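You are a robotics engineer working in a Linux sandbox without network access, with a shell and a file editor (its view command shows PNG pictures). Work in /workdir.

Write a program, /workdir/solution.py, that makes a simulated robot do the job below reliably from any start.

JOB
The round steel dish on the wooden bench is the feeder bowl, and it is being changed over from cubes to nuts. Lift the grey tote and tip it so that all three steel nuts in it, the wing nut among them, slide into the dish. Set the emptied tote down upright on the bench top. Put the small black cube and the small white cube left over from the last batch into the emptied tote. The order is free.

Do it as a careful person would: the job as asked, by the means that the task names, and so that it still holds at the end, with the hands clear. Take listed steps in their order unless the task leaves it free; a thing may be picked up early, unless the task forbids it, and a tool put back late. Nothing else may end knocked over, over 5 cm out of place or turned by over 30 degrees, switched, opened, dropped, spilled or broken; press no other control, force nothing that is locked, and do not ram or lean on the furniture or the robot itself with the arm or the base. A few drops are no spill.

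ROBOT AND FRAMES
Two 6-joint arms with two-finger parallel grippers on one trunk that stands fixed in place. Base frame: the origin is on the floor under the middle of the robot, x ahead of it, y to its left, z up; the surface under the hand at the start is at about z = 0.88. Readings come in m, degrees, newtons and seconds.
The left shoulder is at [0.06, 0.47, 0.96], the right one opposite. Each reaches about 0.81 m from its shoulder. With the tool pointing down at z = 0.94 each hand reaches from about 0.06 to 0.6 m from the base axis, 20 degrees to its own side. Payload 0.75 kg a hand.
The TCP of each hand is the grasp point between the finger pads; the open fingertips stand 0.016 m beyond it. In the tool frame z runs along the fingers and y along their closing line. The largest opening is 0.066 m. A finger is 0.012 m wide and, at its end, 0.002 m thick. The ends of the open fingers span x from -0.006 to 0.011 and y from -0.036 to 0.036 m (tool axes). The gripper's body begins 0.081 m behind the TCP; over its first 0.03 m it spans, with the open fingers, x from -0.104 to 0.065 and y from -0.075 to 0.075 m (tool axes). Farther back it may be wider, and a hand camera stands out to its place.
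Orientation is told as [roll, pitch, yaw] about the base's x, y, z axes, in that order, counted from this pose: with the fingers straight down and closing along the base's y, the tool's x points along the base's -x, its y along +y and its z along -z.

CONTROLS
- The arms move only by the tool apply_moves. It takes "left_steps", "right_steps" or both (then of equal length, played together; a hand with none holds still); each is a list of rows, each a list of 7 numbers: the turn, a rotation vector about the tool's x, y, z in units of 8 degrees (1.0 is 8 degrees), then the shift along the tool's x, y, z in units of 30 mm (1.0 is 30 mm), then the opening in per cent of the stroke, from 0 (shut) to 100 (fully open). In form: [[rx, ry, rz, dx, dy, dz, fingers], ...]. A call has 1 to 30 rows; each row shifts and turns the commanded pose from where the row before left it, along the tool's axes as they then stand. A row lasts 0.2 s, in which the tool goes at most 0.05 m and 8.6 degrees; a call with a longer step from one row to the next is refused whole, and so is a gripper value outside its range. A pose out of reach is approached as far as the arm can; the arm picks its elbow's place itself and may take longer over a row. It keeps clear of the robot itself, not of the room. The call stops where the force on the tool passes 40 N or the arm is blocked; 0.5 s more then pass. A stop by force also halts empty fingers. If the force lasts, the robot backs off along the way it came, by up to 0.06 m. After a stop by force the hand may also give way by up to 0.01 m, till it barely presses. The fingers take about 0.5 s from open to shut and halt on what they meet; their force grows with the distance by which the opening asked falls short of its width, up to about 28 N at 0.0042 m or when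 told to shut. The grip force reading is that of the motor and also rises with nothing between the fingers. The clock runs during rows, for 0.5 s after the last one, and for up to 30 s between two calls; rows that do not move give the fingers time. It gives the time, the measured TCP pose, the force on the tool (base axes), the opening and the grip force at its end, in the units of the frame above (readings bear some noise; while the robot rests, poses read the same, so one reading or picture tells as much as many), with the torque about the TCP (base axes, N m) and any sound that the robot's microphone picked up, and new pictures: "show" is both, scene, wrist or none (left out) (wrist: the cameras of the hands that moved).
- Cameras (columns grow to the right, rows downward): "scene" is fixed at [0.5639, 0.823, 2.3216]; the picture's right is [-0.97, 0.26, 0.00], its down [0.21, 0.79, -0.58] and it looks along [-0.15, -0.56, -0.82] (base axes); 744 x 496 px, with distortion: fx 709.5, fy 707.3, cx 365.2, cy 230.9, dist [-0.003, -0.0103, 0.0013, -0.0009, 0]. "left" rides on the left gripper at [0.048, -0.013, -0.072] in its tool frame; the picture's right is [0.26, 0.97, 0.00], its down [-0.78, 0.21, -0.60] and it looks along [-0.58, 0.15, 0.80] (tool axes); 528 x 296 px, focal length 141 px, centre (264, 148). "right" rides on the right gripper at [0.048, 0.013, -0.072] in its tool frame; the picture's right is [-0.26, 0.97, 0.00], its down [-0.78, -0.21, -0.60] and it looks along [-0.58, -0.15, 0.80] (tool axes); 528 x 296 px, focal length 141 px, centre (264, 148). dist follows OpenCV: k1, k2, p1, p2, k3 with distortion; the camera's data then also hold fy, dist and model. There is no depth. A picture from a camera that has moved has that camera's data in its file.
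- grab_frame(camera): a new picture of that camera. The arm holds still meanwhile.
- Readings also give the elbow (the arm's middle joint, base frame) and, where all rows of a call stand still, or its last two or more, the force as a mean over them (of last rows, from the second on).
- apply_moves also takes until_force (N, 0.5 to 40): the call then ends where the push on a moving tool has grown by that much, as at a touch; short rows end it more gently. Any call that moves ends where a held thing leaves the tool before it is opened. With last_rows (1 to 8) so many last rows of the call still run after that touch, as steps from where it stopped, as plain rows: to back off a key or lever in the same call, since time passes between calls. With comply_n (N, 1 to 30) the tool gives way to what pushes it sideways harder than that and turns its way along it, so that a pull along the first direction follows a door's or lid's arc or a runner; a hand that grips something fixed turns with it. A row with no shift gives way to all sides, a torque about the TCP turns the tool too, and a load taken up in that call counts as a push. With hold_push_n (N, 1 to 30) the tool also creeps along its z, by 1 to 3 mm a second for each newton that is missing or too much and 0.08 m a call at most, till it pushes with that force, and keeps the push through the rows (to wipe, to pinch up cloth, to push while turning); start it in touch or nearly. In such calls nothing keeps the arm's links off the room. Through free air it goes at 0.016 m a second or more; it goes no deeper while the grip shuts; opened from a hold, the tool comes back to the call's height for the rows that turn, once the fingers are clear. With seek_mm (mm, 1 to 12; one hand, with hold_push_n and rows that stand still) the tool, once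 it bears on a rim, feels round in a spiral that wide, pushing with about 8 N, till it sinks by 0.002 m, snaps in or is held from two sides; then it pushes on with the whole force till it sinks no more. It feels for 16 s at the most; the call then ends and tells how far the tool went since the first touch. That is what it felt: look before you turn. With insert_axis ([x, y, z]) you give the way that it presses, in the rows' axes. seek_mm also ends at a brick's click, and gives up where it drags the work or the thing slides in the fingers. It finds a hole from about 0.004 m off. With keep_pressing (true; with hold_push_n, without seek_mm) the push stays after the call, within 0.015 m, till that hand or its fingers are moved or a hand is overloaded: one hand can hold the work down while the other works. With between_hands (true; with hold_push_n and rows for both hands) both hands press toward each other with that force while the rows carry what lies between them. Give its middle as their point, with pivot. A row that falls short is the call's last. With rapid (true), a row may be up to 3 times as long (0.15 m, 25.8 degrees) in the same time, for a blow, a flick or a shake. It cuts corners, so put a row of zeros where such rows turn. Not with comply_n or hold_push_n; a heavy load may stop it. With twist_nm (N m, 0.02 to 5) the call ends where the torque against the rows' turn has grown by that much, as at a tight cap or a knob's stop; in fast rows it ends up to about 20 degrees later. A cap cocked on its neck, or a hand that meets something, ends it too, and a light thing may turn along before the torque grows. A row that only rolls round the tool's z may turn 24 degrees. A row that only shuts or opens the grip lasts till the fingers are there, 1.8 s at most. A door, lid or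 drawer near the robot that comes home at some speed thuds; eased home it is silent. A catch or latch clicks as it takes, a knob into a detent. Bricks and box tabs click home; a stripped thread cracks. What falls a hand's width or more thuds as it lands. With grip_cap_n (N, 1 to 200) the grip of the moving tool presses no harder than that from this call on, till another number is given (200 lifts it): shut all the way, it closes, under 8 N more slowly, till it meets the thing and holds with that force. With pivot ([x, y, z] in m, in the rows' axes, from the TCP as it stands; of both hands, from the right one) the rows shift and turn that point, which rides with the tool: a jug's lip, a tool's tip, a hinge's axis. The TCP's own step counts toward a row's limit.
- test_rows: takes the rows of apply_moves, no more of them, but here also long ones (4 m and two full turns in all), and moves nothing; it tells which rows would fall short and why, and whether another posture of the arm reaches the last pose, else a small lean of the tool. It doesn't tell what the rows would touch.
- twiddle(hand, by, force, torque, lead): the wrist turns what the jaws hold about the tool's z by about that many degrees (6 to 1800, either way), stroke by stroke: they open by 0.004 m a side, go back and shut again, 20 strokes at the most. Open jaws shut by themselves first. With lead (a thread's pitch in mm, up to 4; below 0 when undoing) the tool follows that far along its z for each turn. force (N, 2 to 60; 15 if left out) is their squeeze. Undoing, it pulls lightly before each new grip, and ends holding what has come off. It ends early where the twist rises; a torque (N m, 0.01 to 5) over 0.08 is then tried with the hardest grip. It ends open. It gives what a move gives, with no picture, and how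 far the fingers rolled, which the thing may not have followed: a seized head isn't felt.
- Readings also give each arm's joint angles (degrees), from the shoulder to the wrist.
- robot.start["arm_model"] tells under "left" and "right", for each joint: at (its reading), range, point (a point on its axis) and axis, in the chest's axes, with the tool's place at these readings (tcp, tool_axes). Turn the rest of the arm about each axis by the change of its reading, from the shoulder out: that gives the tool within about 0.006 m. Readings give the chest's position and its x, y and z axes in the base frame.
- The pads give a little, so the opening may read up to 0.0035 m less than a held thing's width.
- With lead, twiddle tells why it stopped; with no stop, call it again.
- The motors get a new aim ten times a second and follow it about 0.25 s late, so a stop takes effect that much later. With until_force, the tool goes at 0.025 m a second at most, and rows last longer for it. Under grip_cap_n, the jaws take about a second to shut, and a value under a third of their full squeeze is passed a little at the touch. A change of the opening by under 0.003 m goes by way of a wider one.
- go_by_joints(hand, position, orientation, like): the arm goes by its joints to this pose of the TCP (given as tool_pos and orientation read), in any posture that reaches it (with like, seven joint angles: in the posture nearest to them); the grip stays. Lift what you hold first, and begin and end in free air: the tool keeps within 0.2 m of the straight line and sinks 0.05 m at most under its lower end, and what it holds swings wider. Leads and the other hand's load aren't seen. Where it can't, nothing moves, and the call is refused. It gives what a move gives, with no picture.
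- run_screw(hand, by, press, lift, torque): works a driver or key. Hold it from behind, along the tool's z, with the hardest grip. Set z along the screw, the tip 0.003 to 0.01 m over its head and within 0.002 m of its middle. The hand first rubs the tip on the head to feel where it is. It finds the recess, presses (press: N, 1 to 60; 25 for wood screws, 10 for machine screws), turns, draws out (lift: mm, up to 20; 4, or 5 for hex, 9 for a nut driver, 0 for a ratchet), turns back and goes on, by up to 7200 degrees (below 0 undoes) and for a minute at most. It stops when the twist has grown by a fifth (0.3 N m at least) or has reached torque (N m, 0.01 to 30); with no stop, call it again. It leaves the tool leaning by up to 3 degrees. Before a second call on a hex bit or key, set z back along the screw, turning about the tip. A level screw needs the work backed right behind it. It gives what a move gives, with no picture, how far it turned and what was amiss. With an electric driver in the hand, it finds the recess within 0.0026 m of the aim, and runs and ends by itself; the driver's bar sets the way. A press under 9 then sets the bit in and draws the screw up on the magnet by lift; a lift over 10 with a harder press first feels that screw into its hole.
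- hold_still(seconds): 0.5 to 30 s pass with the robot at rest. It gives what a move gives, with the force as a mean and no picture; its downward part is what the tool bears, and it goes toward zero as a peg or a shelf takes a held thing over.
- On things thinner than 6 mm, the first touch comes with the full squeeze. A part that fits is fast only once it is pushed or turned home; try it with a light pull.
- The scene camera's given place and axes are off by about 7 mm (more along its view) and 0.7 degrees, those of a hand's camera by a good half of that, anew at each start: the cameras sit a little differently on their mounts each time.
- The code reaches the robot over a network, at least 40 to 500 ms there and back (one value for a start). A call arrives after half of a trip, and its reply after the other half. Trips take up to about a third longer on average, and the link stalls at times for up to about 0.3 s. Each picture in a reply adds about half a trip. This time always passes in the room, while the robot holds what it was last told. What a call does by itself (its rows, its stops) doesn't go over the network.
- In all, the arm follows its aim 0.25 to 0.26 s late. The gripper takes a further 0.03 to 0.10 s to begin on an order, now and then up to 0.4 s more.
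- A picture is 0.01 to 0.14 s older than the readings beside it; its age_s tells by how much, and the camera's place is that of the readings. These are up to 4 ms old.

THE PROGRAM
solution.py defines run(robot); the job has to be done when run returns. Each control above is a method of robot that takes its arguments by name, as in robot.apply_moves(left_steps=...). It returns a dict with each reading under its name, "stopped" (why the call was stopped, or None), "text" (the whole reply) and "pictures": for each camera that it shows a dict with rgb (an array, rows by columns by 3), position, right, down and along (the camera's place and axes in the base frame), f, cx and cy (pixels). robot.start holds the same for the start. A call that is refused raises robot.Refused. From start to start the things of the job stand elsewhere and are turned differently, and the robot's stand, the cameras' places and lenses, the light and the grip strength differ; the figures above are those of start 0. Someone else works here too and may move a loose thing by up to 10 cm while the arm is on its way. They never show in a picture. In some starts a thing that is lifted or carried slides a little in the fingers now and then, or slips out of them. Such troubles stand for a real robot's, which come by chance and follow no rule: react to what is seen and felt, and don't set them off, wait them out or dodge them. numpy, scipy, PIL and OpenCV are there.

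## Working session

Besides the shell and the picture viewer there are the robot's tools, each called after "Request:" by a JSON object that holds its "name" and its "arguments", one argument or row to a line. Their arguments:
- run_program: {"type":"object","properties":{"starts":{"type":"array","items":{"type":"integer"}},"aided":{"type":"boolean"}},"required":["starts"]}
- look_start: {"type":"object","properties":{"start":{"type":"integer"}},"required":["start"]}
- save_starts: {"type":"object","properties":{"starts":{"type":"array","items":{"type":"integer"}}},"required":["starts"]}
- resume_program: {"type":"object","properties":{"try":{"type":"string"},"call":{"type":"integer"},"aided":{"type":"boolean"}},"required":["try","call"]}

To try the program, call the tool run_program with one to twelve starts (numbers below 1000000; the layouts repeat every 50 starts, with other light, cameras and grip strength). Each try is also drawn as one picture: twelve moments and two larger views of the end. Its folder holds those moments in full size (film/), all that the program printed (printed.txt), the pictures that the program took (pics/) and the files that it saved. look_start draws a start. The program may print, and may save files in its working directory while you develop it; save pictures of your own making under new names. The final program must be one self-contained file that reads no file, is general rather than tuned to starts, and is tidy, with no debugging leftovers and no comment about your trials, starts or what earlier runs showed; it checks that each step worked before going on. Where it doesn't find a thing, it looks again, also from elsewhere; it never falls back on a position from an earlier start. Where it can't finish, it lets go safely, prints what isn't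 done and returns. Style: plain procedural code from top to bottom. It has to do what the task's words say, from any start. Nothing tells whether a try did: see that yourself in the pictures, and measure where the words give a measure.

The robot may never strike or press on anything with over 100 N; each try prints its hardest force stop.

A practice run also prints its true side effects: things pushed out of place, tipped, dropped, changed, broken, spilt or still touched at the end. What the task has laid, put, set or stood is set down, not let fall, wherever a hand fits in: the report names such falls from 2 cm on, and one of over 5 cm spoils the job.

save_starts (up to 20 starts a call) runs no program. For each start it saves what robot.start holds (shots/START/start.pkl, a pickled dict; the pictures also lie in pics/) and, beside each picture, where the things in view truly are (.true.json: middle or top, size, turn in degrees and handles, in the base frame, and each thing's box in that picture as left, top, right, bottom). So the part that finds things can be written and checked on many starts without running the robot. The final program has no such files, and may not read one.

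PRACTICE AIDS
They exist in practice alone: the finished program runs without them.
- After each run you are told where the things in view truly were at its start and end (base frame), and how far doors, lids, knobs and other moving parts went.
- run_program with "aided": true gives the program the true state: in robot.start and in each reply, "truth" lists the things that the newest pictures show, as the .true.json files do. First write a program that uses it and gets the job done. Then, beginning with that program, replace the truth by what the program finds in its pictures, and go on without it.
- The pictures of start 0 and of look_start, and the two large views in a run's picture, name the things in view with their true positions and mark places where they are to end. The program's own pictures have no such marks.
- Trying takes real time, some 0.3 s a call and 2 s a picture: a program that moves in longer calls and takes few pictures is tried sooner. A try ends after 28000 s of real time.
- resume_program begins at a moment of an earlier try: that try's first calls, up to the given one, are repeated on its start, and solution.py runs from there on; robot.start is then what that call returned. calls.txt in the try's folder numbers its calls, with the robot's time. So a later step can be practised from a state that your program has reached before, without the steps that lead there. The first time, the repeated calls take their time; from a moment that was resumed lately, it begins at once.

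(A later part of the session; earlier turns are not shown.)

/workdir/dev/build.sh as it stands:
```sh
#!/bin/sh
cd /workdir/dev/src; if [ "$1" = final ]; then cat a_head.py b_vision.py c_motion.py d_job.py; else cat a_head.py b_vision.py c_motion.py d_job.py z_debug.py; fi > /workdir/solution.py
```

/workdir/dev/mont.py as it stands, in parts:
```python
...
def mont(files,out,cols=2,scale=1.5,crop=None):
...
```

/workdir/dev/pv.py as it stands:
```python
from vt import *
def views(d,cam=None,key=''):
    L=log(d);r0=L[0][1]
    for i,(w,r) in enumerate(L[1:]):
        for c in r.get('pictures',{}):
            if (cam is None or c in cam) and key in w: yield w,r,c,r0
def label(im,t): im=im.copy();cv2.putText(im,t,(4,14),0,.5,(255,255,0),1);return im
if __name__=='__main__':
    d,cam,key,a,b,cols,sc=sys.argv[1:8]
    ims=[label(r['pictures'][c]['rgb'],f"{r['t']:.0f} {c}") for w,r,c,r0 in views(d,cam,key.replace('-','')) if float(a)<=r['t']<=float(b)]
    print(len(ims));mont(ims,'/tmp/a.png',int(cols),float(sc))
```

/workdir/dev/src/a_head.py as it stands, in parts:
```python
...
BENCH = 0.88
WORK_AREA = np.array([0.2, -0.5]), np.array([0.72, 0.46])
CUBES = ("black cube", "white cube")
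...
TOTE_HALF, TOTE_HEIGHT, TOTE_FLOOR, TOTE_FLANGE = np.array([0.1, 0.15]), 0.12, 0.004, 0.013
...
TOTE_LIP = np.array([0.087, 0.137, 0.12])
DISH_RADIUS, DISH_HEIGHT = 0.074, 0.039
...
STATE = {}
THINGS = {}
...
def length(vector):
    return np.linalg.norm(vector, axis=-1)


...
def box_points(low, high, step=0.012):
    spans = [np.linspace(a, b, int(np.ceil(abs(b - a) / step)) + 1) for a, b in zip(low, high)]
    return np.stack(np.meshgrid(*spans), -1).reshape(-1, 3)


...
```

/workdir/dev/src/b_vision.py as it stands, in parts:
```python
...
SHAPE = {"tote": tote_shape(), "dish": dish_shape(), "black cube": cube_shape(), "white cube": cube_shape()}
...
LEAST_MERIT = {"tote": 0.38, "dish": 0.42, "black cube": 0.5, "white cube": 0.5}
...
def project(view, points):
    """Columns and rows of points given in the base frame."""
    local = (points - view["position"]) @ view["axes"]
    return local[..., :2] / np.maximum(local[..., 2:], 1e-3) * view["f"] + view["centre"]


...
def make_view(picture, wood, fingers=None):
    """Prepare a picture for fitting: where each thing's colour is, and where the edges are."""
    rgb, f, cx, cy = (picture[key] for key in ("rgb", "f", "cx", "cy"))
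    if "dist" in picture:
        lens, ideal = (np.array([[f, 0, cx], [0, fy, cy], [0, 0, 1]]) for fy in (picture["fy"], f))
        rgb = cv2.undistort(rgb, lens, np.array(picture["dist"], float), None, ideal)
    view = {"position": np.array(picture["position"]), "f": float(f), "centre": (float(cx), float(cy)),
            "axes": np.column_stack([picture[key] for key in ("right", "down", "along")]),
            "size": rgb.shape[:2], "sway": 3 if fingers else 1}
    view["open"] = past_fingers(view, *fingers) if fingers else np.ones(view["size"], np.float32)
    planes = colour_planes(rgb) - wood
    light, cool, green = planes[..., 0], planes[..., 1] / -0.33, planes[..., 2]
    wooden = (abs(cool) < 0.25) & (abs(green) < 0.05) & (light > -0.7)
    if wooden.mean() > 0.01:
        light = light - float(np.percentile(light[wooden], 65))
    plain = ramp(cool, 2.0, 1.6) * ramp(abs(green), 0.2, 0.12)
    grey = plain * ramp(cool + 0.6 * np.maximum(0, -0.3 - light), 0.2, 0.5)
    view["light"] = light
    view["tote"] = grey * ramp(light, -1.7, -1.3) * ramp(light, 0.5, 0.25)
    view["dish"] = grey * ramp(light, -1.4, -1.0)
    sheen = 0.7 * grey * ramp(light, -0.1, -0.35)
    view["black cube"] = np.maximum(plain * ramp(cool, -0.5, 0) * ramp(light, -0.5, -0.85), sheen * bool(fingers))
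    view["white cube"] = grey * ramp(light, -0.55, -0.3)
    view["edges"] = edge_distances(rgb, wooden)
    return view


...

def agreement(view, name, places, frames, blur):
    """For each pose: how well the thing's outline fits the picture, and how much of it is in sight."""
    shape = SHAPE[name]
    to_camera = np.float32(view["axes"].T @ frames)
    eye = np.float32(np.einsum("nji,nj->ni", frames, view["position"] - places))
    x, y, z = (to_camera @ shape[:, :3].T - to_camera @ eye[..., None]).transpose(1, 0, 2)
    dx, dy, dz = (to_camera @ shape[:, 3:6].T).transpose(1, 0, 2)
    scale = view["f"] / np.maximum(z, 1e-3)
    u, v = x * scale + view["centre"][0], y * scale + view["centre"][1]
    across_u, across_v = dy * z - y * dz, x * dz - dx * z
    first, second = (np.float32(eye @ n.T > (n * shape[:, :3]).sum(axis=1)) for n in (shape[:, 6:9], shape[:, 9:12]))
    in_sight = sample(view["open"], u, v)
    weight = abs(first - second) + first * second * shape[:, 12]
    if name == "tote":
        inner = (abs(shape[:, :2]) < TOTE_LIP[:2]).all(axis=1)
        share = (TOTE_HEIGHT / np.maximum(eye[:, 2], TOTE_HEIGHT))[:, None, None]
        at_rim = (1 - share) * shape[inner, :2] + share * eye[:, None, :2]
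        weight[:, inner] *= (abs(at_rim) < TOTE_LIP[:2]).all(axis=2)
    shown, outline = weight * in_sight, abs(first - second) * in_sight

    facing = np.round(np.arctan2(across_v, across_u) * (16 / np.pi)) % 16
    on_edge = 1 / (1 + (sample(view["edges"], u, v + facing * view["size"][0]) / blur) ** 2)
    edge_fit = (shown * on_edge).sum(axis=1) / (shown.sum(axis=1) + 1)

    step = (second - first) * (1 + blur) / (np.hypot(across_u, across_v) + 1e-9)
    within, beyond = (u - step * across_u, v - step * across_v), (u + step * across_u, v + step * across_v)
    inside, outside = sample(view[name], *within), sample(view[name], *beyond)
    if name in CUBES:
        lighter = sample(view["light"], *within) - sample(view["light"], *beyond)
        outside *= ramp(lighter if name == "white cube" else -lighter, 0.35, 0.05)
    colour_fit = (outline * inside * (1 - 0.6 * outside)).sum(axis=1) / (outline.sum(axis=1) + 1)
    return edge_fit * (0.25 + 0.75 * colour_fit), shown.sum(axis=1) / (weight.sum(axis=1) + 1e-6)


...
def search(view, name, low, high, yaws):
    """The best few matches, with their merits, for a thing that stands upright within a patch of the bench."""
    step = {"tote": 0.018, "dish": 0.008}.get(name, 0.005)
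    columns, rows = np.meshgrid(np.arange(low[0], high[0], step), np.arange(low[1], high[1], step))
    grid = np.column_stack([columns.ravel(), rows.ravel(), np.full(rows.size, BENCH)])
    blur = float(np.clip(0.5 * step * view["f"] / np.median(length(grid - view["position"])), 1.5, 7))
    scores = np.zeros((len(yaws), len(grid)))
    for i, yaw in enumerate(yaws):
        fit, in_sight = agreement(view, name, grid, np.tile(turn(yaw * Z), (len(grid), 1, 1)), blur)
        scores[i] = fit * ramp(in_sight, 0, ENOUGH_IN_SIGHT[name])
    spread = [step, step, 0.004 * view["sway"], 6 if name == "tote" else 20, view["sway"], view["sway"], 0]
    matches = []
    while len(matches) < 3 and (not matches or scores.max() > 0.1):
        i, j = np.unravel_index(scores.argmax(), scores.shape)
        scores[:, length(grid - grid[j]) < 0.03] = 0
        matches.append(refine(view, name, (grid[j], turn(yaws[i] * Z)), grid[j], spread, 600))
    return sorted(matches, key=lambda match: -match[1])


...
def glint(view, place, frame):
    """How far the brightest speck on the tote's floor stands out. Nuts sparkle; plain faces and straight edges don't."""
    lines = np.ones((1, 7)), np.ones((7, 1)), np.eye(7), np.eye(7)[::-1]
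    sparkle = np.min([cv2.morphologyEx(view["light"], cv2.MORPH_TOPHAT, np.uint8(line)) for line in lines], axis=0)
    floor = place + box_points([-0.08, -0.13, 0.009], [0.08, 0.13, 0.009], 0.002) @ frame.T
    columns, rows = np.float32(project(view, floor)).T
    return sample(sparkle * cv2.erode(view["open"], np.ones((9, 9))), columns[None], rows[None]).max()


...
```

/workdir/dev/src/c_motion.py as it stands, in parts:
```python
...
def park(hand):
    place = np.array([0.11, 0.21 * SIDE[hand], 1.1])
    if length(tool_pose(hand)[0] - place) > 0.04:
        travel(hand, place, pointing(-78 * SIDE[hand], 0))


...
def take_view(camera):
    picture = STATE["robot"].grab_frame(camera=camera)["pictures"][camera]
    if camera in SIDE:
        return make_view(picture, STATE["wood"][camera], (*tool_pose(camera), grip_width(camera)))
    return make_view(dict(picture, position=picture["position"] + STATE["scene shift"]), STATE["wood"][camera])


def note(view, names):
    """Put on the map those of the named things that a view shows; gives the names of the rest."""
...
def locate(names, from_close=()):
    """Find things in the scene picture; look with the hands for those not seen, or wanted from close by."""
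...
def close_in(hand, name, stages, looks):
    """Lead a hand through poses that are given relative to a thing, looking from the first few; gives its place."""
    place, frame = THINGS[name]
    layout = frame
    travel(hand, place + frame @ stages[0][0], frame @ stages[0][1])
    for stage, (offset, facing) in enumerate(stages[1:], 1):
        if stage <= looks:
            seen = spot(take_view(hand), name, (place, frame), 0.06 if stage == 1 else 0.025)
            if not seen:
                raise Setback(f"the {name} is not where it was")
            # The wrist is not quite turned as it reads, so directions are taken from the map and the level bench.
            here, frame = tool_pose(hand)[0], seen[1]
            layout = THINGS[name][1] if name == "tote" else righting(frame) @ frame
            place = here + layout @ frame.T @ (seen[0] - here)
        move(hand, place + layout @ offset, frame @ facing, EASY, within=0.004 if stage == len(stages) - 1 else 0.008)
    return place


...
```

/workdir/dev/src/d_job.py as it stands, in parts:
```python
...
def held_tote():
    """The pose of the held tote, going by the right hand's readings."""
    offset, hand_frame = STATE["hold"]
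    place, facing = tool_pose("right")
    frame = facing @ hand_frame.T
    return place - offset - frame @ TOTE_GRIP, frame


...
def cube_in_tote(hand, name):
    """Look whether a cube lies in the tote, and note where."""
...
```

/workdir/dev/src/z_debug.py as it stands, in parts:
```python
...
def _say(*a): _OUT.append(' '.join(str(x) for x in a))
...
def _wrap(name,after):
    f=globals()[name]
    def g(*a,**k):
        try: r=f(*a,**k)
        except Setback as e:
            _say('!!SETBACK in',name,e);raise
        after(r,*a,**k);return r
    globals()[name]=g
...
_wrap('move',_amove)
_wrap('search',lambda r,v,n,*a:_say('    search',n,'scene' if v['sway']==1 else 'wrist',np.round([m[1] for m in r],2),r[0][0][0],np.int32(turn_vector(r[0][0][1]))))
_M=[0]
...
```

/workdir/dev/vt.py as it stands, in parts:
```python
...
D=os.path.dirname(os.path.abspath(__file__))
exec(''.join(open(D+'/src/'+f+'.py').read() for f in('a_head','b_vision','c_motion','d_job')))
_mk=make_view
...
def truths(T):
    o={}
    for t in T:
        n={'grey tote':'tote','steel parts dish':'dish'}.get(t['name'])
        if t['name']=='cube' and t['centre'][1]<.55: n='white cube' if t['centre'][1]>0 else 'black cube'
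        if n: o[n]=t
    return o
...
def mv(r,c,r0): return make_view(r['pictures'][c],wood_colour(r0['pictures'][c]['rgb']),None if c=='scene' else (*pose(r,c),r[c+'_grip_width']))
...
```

View /tmp/a.png

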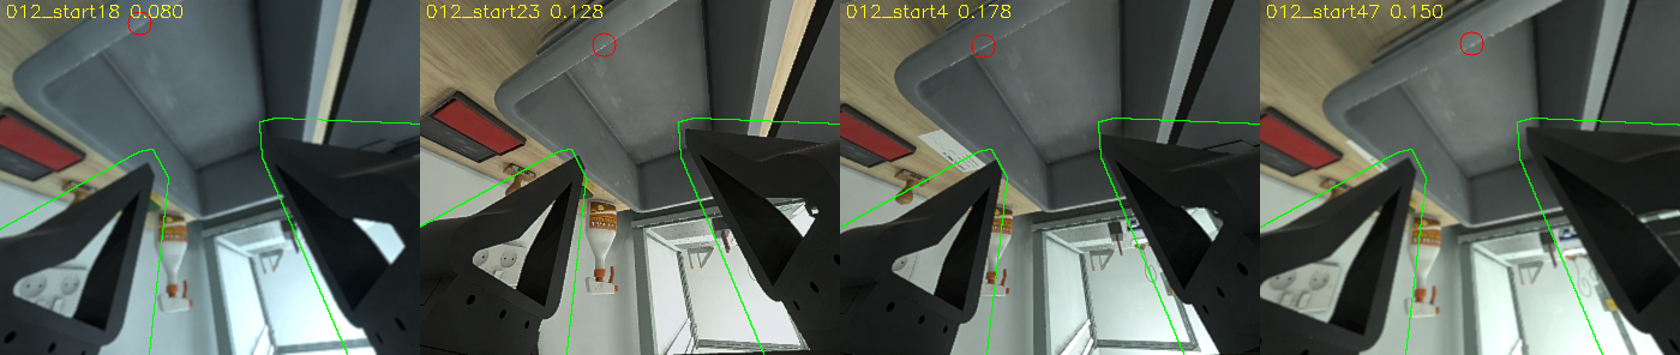

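```bash
cd /workdir/dev && cat > t19.py <<'EOF'
from pv import *
ims=[]
for d in [x.split('/')[-1] for x in sorted(glob.glob('../runs/'+sys.argv[1]+'*'))]:
    T0=None;o=[]
    for w,r,c,r0 in views(d,'scene'):
        T0={**(T0 or truths(r0['truth'])),**truths(r['truth'])}
        n='black cube'
        if n not in T0 or T0[n]['centre'][2]>.894: continue
        v=mv(r,c,r0);t=T0[n];p=np.r_[t['centre'][:2],BENCH]
        ms=search(v,n,*WORK_AREA,[0,22,45,67]);tm=search(v,n,p-.03,p+.03,[0,22,45,67])[0]
        f=[m for m in ms if length(m[0][0]-p)>.04][0]
        o.append(f"{w[:3]} {tm[1]:.2f}/{f[1]:.2f}")
        if f[1]>tm[1] and f[1]>.5 :
            for q,l in((p,'true'),(f[0][0],'false')):
                u=project(v,q+.012*Z);ims.append(label(cv2.resize(cv2.getRectSubPix(v['rgb'],(50,50),tuple(map(float,u))),None,fx=3,fy=3),f'{d[9:]} {w[:3]} {l}'))
    print(d,' '.join(o))
mont(ims,'/tmp/a.png',10,1)
EOF
python3 t19.py 01[012]
```

```text
010_start0 loc 0.72/0.58 tak 0.50/0.60 set 0.73/0.50 set 0.41/0.43 sto 0.72/0.61 sto 0.71/0.60 sto 0.72/0.61 sto 0.72/0.60 sto 0.73/0.61 sto 0.71/0.60
010_start1 loc 0.77/0.56 tak 0.36/0.51 set 0.11/0.45 set 0.35/0.40 sto 0.75/0.56
010_start13 loc 0.77/0.49 tak 0.71/0.65 set 0.76/0.55 set 0.40/0.54 sto 0.76/0.43 sto 0.12/0.85
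010_start22 loc 0.44/0.48 tak 0.38/0.47 set 0.26/0.47 set 0.48/0.47 sto 0.26/0.48
010_start47 loc 0.78/0.56 tak 0.48/0.68 set 0.78/0.46 set 0.48/0.46 sto 0.22/0.47 sto 0.23/0.44 sto 0.22/0.45 sto 0.23/0.46 sto 0.23/0.48 sto 0.22/0.45
010_start7 loc 0.76/0.42 tak 0.41/0.56 set 0.09/0.44 loc 0.77/0.59 tak 0.62/0.62 set 0.10/0.47 set 0.21/0.46 sto 0.75/0.58 sto 0.06/0.84
011_start0 loc 0.72/0.58 tak 0.54/0.60 set 0.73/0.51 set 0.36/0.54  0.72/0.60
011_start10 loc 0.83/0.44 tak 0.47/0.38 set 0.08/0.46 set 0.48/0.49  0.82/0.41
011_start16 loc 0.81/0.31 tak 0.75/0.40 set 0.81/0.47 set 0.37/0.56  0.81/0.34
011_start2 loc 0.77/0.48 tak 0.48/0.53 set 0.77/0.45 set 0.35/0.44  0.78/0.48
011_start20 loc 0.76/0.48 tak 0.75/0.49 set 0.75/0.48 set 0.76/0.63  0.77/0.48
012_start0 loc 0.73/0.58 tak 0.70/0.59 set 0.74/0.51 set 0.39/0.55 sto 0.71/0.60 sto 0.74/0.60 sto 0.15/0.79 sto 0.14/0.79
012_start11 loc 0.41/0.41 tak 0.38/0.49 set 0.87/0.45 set 0.39/0.51 sto 0.30/0.38 sto 0.30/0.38 sto 0.17/0.83 sto 0.16/0.83
012_start17 loc 0.59/0.44 tak 0.40/0.58 set 0.22/0.43 set 0.39/0.55 sto 0.51/0.45 sto 0.51/0.44
012_start18 loc 0.29/0.44 tak 0.39/0.52 set 0.84/0.45 set 0.55/0.47 sto 0.31/0.38 sto 0.31/0.35 sto 0.30/0.88 sto 0.29/0.88
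012_start19 loc 0.78/0.58 tak 0.46/0.54 set 0.51/0.51 set 0.38/0.50 sto 0.26/0.59 sto 0.26/0.58 sto 0.26/0.58 sto 0.26/0.59 sto 0.25/0.77 sto 0.25/0.79
012_start23 loc 0.79/0.57 tak 0.79/0.57 set 0.79/0.57 set 0.79/0.61 sto 0.79/0.57 sto 0.78/0.57 sto 0.32/0.82 sto 0.33/0.82
012_start4 loc 0.79/0.48 tak 0.77/0.46 loc 0.80/0.48 tak 0.78/0.50 set 0.78/0.46 set 0.79/0.59 sto 0.79/0.48 sto 0.79/0.48 sto 0.04/0.82 sto 0.05/0.83
012_start47 loc 0.78/0.56 tak 0.42/0.60 loc 0.43/0.46 tak 0.50/0.49 set 0.77/0.45 set 0.42/0.41 sto 0.46/0.50 sto 0.47/0.47 sto 0.22/0.81 sto 0.22/0.80
```

View /tmp/a.png

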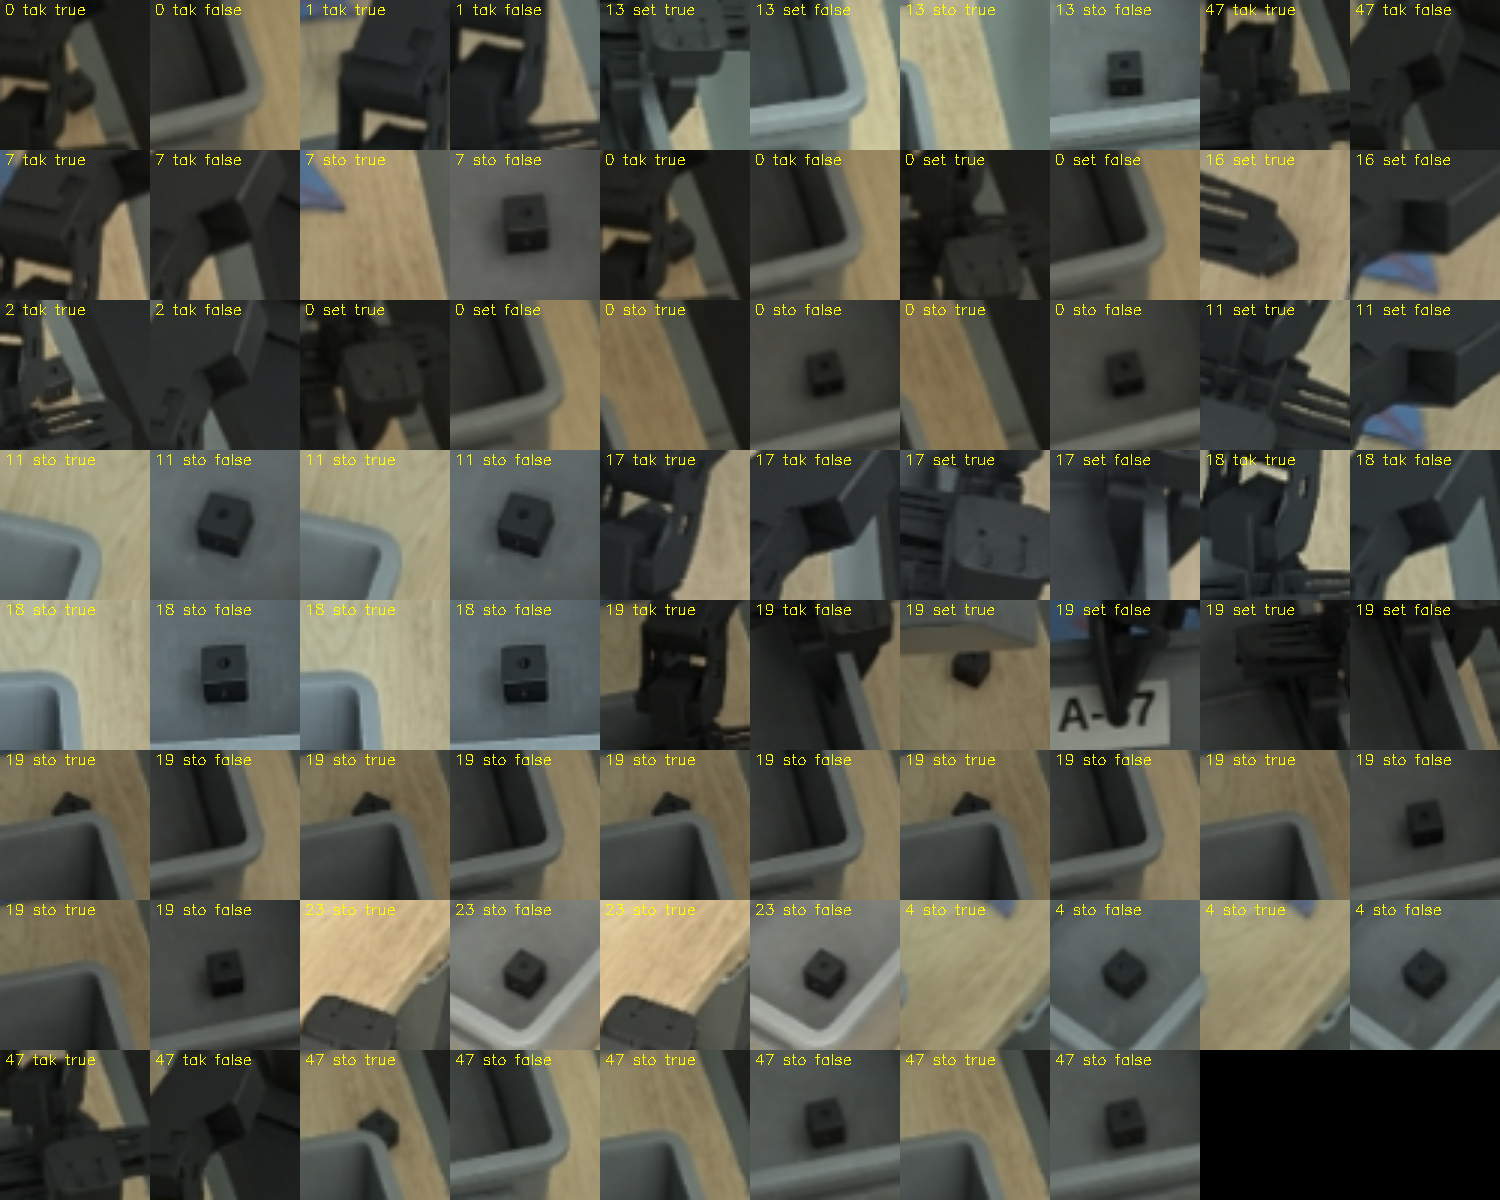

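```bash
cd /workdir/dev && cat > ed.py <<'EOF'
def sub(f,a,b):
    f='/workdir/dev/src/'+{'a':'a_head','b':'b_vision','c':'c_motion','d':'d_job','z':'z_debug'}[f]+'.py'
    s=open(f).read();assert s.count(a)==1,(f,a[:40],s.count(a));open(f,'w').write(s.replace(a,b))
EOF
python3 - <<'EOF'
from ed import sub
sub('b','''    if name in CUBES:
        lighter''','''    if name in CUBES and view["on hand"]:
        lighter''')
sub('b','''"size": rgb.shape[:2], "sway": 3 if fingers else 1}''','''"size": rgb.shape[:2], "on hand": bool(fingers)}''')
sub('b','sheen * bool(fingers))','sheen * view["on hand"])')
sub('b','''    spread = [step, step, 0.004 * view["sway"], 6 if name == "tote" else 20, view["sway"], view["sway"], 0]
''','''    sway = 3 if view["on hand"] else 1
    spread = [step, step, 0.004 * sway, 6 if name == "tote" else 20, sway, sway, 0]
''')
sub('z',"'scene' if v['sway']==1 else 'wrist'","'wrist' if v['on hand'] else 'scene'")
sub('b','''        share = (TOTE_HEIGHT / np.maximum(eye[:, 2], TOTE_HEIGHT))[:, None, None]
        at_rim = (1 - share) * shape[inner, :2] + share * eye[:, None, :2]
        weight[:, inner] *= (abs(at_rim) < TOTE_LIP[:2]).all(axis=2)
''','''        weight[:, inner] *= past_rim(eye[:, None], shape[inner, :3]) > 0
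''')
sub('b','''def agreement(''','''def past_rim(eye, floor):
    """By how much the sight lines to points on the tote's floor clear its rim, all in the tote's own axes."""
    share = TOTE_HEIGHT / np.maximum(eye[..., 2:], TOTE_HEIGHT)
    return (TOTE_LIP - abs(floor + share * (eye - floor)))[..., :2].min(axis=-1)


def agreement(''')
sub('b','''    floor = place + box_points([-0.08, -0.13, 0.009], [0.08, 0.13, 0.009], 0.002) @ frame.T
    columns, rows = np.float32(project(view, floor)).T
''','''    floor = box_points([-0.08, -0.13, 0.009], [0.08, 0.13, 0.009], 0.002)
    floor = floor[past_rim((view["position"] - place) @ frame, floor) > 0.008]
    columns, rows = np.float32(project(view, place + floor @ frame.T)).T
''')
sub('c','''            place = here + layout @ frame.T @ (seen[0] - here)
''','''            change = frame.T @ (seen[0] - here) + layout.T @ (here - place)
            if name == "tote" and stage > 1:
                change[1] = 0  # The tote's ends are out of sight from this close.
            place = place + layout @ change
''')
EOF
python3 t19.py 01[012] | sed 's/sto [^s]*$//' | cut -c1-110
```

```text
010_start0 loc 0.72/0.48 tak 0.47/0.51 set 0.73/0.44 set 0.31/0.40 sto 0.72/0.51 sto 0.71/0.50 sto 0.72/0.51 s
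010_start1 loc 0.77/0.47 tak 0.32/0.43 set 0.11/0.41 set 0.28/0.35 
010_start13 loc 0.77/0.45 tak 0.67/0.46 set 0.76/0.52 set 0.34/0.48 sto 0.76/0.39 
010_start22 loc 0.44/0.44 tak 0.37/0.45 set 0.26/0.45 set 0.42/0.46 
010_start47 loc 0.78/0.49 tak 0.41/0.49 set 0.78/0.40 set 0.32/0.33 sto 0.22/0.46 sto 0.22/0.44 sto 0.22/0.45 
010_start7 loc 0.76/0.36 tak 0.38/0.38 set 0.09/0.38 loc 0.77/0.49 tak 0.22/0.48 set 0.10/0.40 set 0.22/0.41 s
011_start0 loc 0.72/0.48 tak 0.50/0.51 set 0.73/0.41 set 0.35/0.47  0.72/0.50
011_start10 loc 0.83/0.41 tak 0.43/0.42 set 0.08/0.40 set 0.48/0.38  0.82/0.40
011_start16 loc 0.81/0.31 tak 0.74/0.39 set 0.81/0.37 set 0.36/0.38  0.81/0.33
011_start2 loc 0.76/0.48 tak 0.44/0.49 set 0.76/0.34 set 0.29/0.40  0.76/0.44
011_start20 loc 0.76/0.40 tak 0.75/0.40 set 0.75/0.39 set 0.76/0.41  0.77/0.40
012_start0 loc 0.72/0.48 tak 0.65/0.50 set 0.74/0.40 set 0.31/0.46 sto 0.72/0.50 sto 0.74/0.50 sto 0.15/0.56 
012_start11 loc 0.41/0.39 tak 0.33/0.39 set 0.87/0.31 set 0.28/0.39 sto 0.30/0.38 sto 0.30/0.37 sto 0.17/0.71 
012_start17 loc 0.60/0.39 tak 0.37/0.40 set 0.22/0.35 set 0.32/0.41 sto 0.51/0.39 
012_start18 loc 0.29/0.42 tak 0.36/0.42 set 0.84/0.40 set 0.40/0.39 sto 0.30/0.35 sto 0.30/0.35 sto 0.27/0.71 
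012_start19 loc 0.78/0.49 tak 0.39/0.48 set 0.51/0.35 set 0.36/0.48 sto 0.26/0.50 sto 0.25/0.49 sto 0.26/0.49 
012_start23 loc 0.79/0.53 tak 0.79/0.54 set 0.79/0.53 set 0.79/0.53 sto 0.79/0.54 sto 0.78/0.53 sto 0.29/0.71 
012_start4 loc 0.79/0.43 tak 0.77/0.45 loc 0.80/0.44 tak 0.78/0.43 set 0.78/0.43 set 0.79/0.44 sto 0.79/0.45 s
012_start47 loc 0.78/0.49 tak 0.38/0.49 loc 0.43/0.46 tak 0.44/0.47 set 0.77/0.37 set 0.39/0.37 sto 0.46/0.47 
```

```bash
cd /workdir/dev && python3 - <<'EOF'
from ed import sub
sub('b','''LEAST_MERIT = {"tote": 0.38, "dish": 0.42, "black cube": 0.5, "white cube": 0.5}''','''LEAST_MERIT = {"tote": 0.38, "dish": 0.42, "black cube": 0.5, "white cube": 0.5}
LEAST_MERIT_FROM_AFAR = {**LEAST_MERIT, "black cube": 0.6}''')
sub('b','''if merit > LEAST_MERIT[name]:''','''if merit > (LEAST_MERIT if view["on hand"] else LEAST_MERIT_FROM_AFAR)[name]:''')
sub('c','''    missing = note(take_view("scene"), [name for name in names if name not in from_close]) + list(from_close)
''','''    unseen = note(take_view("scene"), SHAPE)
    missing = [name for name in names if name in unseen or name in from_close]
''')
sub('c','''"""Find things in the scene picture; look with the hands for those not seen, or wanted from close by."""''','''"""Map what the scene picture shows; look with the hands for named things not seen, or wanted from close by."""''')
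sub('d','''    locate(("tote", "dish"))
    for hand in SIDE if name in STATE["carried"] else ():
        if cube_in_tote(hand, name):
            return
        park(hand)
    locate([name], from_close=[name] * (attempt % 2))
''','''    if name in STATE["carried"]:
        for hand in SIDE:
            locate(["tote"])
            if cube_in_tote(hand, name):
                return
    locate(["tote", "dish", name], from_close=[name] if attempt % 2 else [])
''')
sub('d','''    locate(("tote", "dish"))
    full''','''    locate(["tote", "dish"] if attempt else list(SHAPE))
    full''')
sub('z',"""_wrap('see_pour',lambda r,*a:_say('    dish',r))""","""_S={}
_wrap('spot',lambda r,v,n,*a:_S.update({n:r}))
def _pour(r,*a):
    _say('    dish',r)
    if r is not None: p,F=held_tote();_LOG[-1][1]['est']=dict(lip=p+F@TOTE_LIP,F=F,vis=_S['dish'][0]+DISH_HEIGHT*_S['dish'][1][:,2],map=THINGS['dish'][0]+DISH_HEIGHT*Z,use=r+DISH_HEIGHT*Z)
_wrap('see_pour',_pour)""")
EOF
./build.sh
```

```text
(no output)
```

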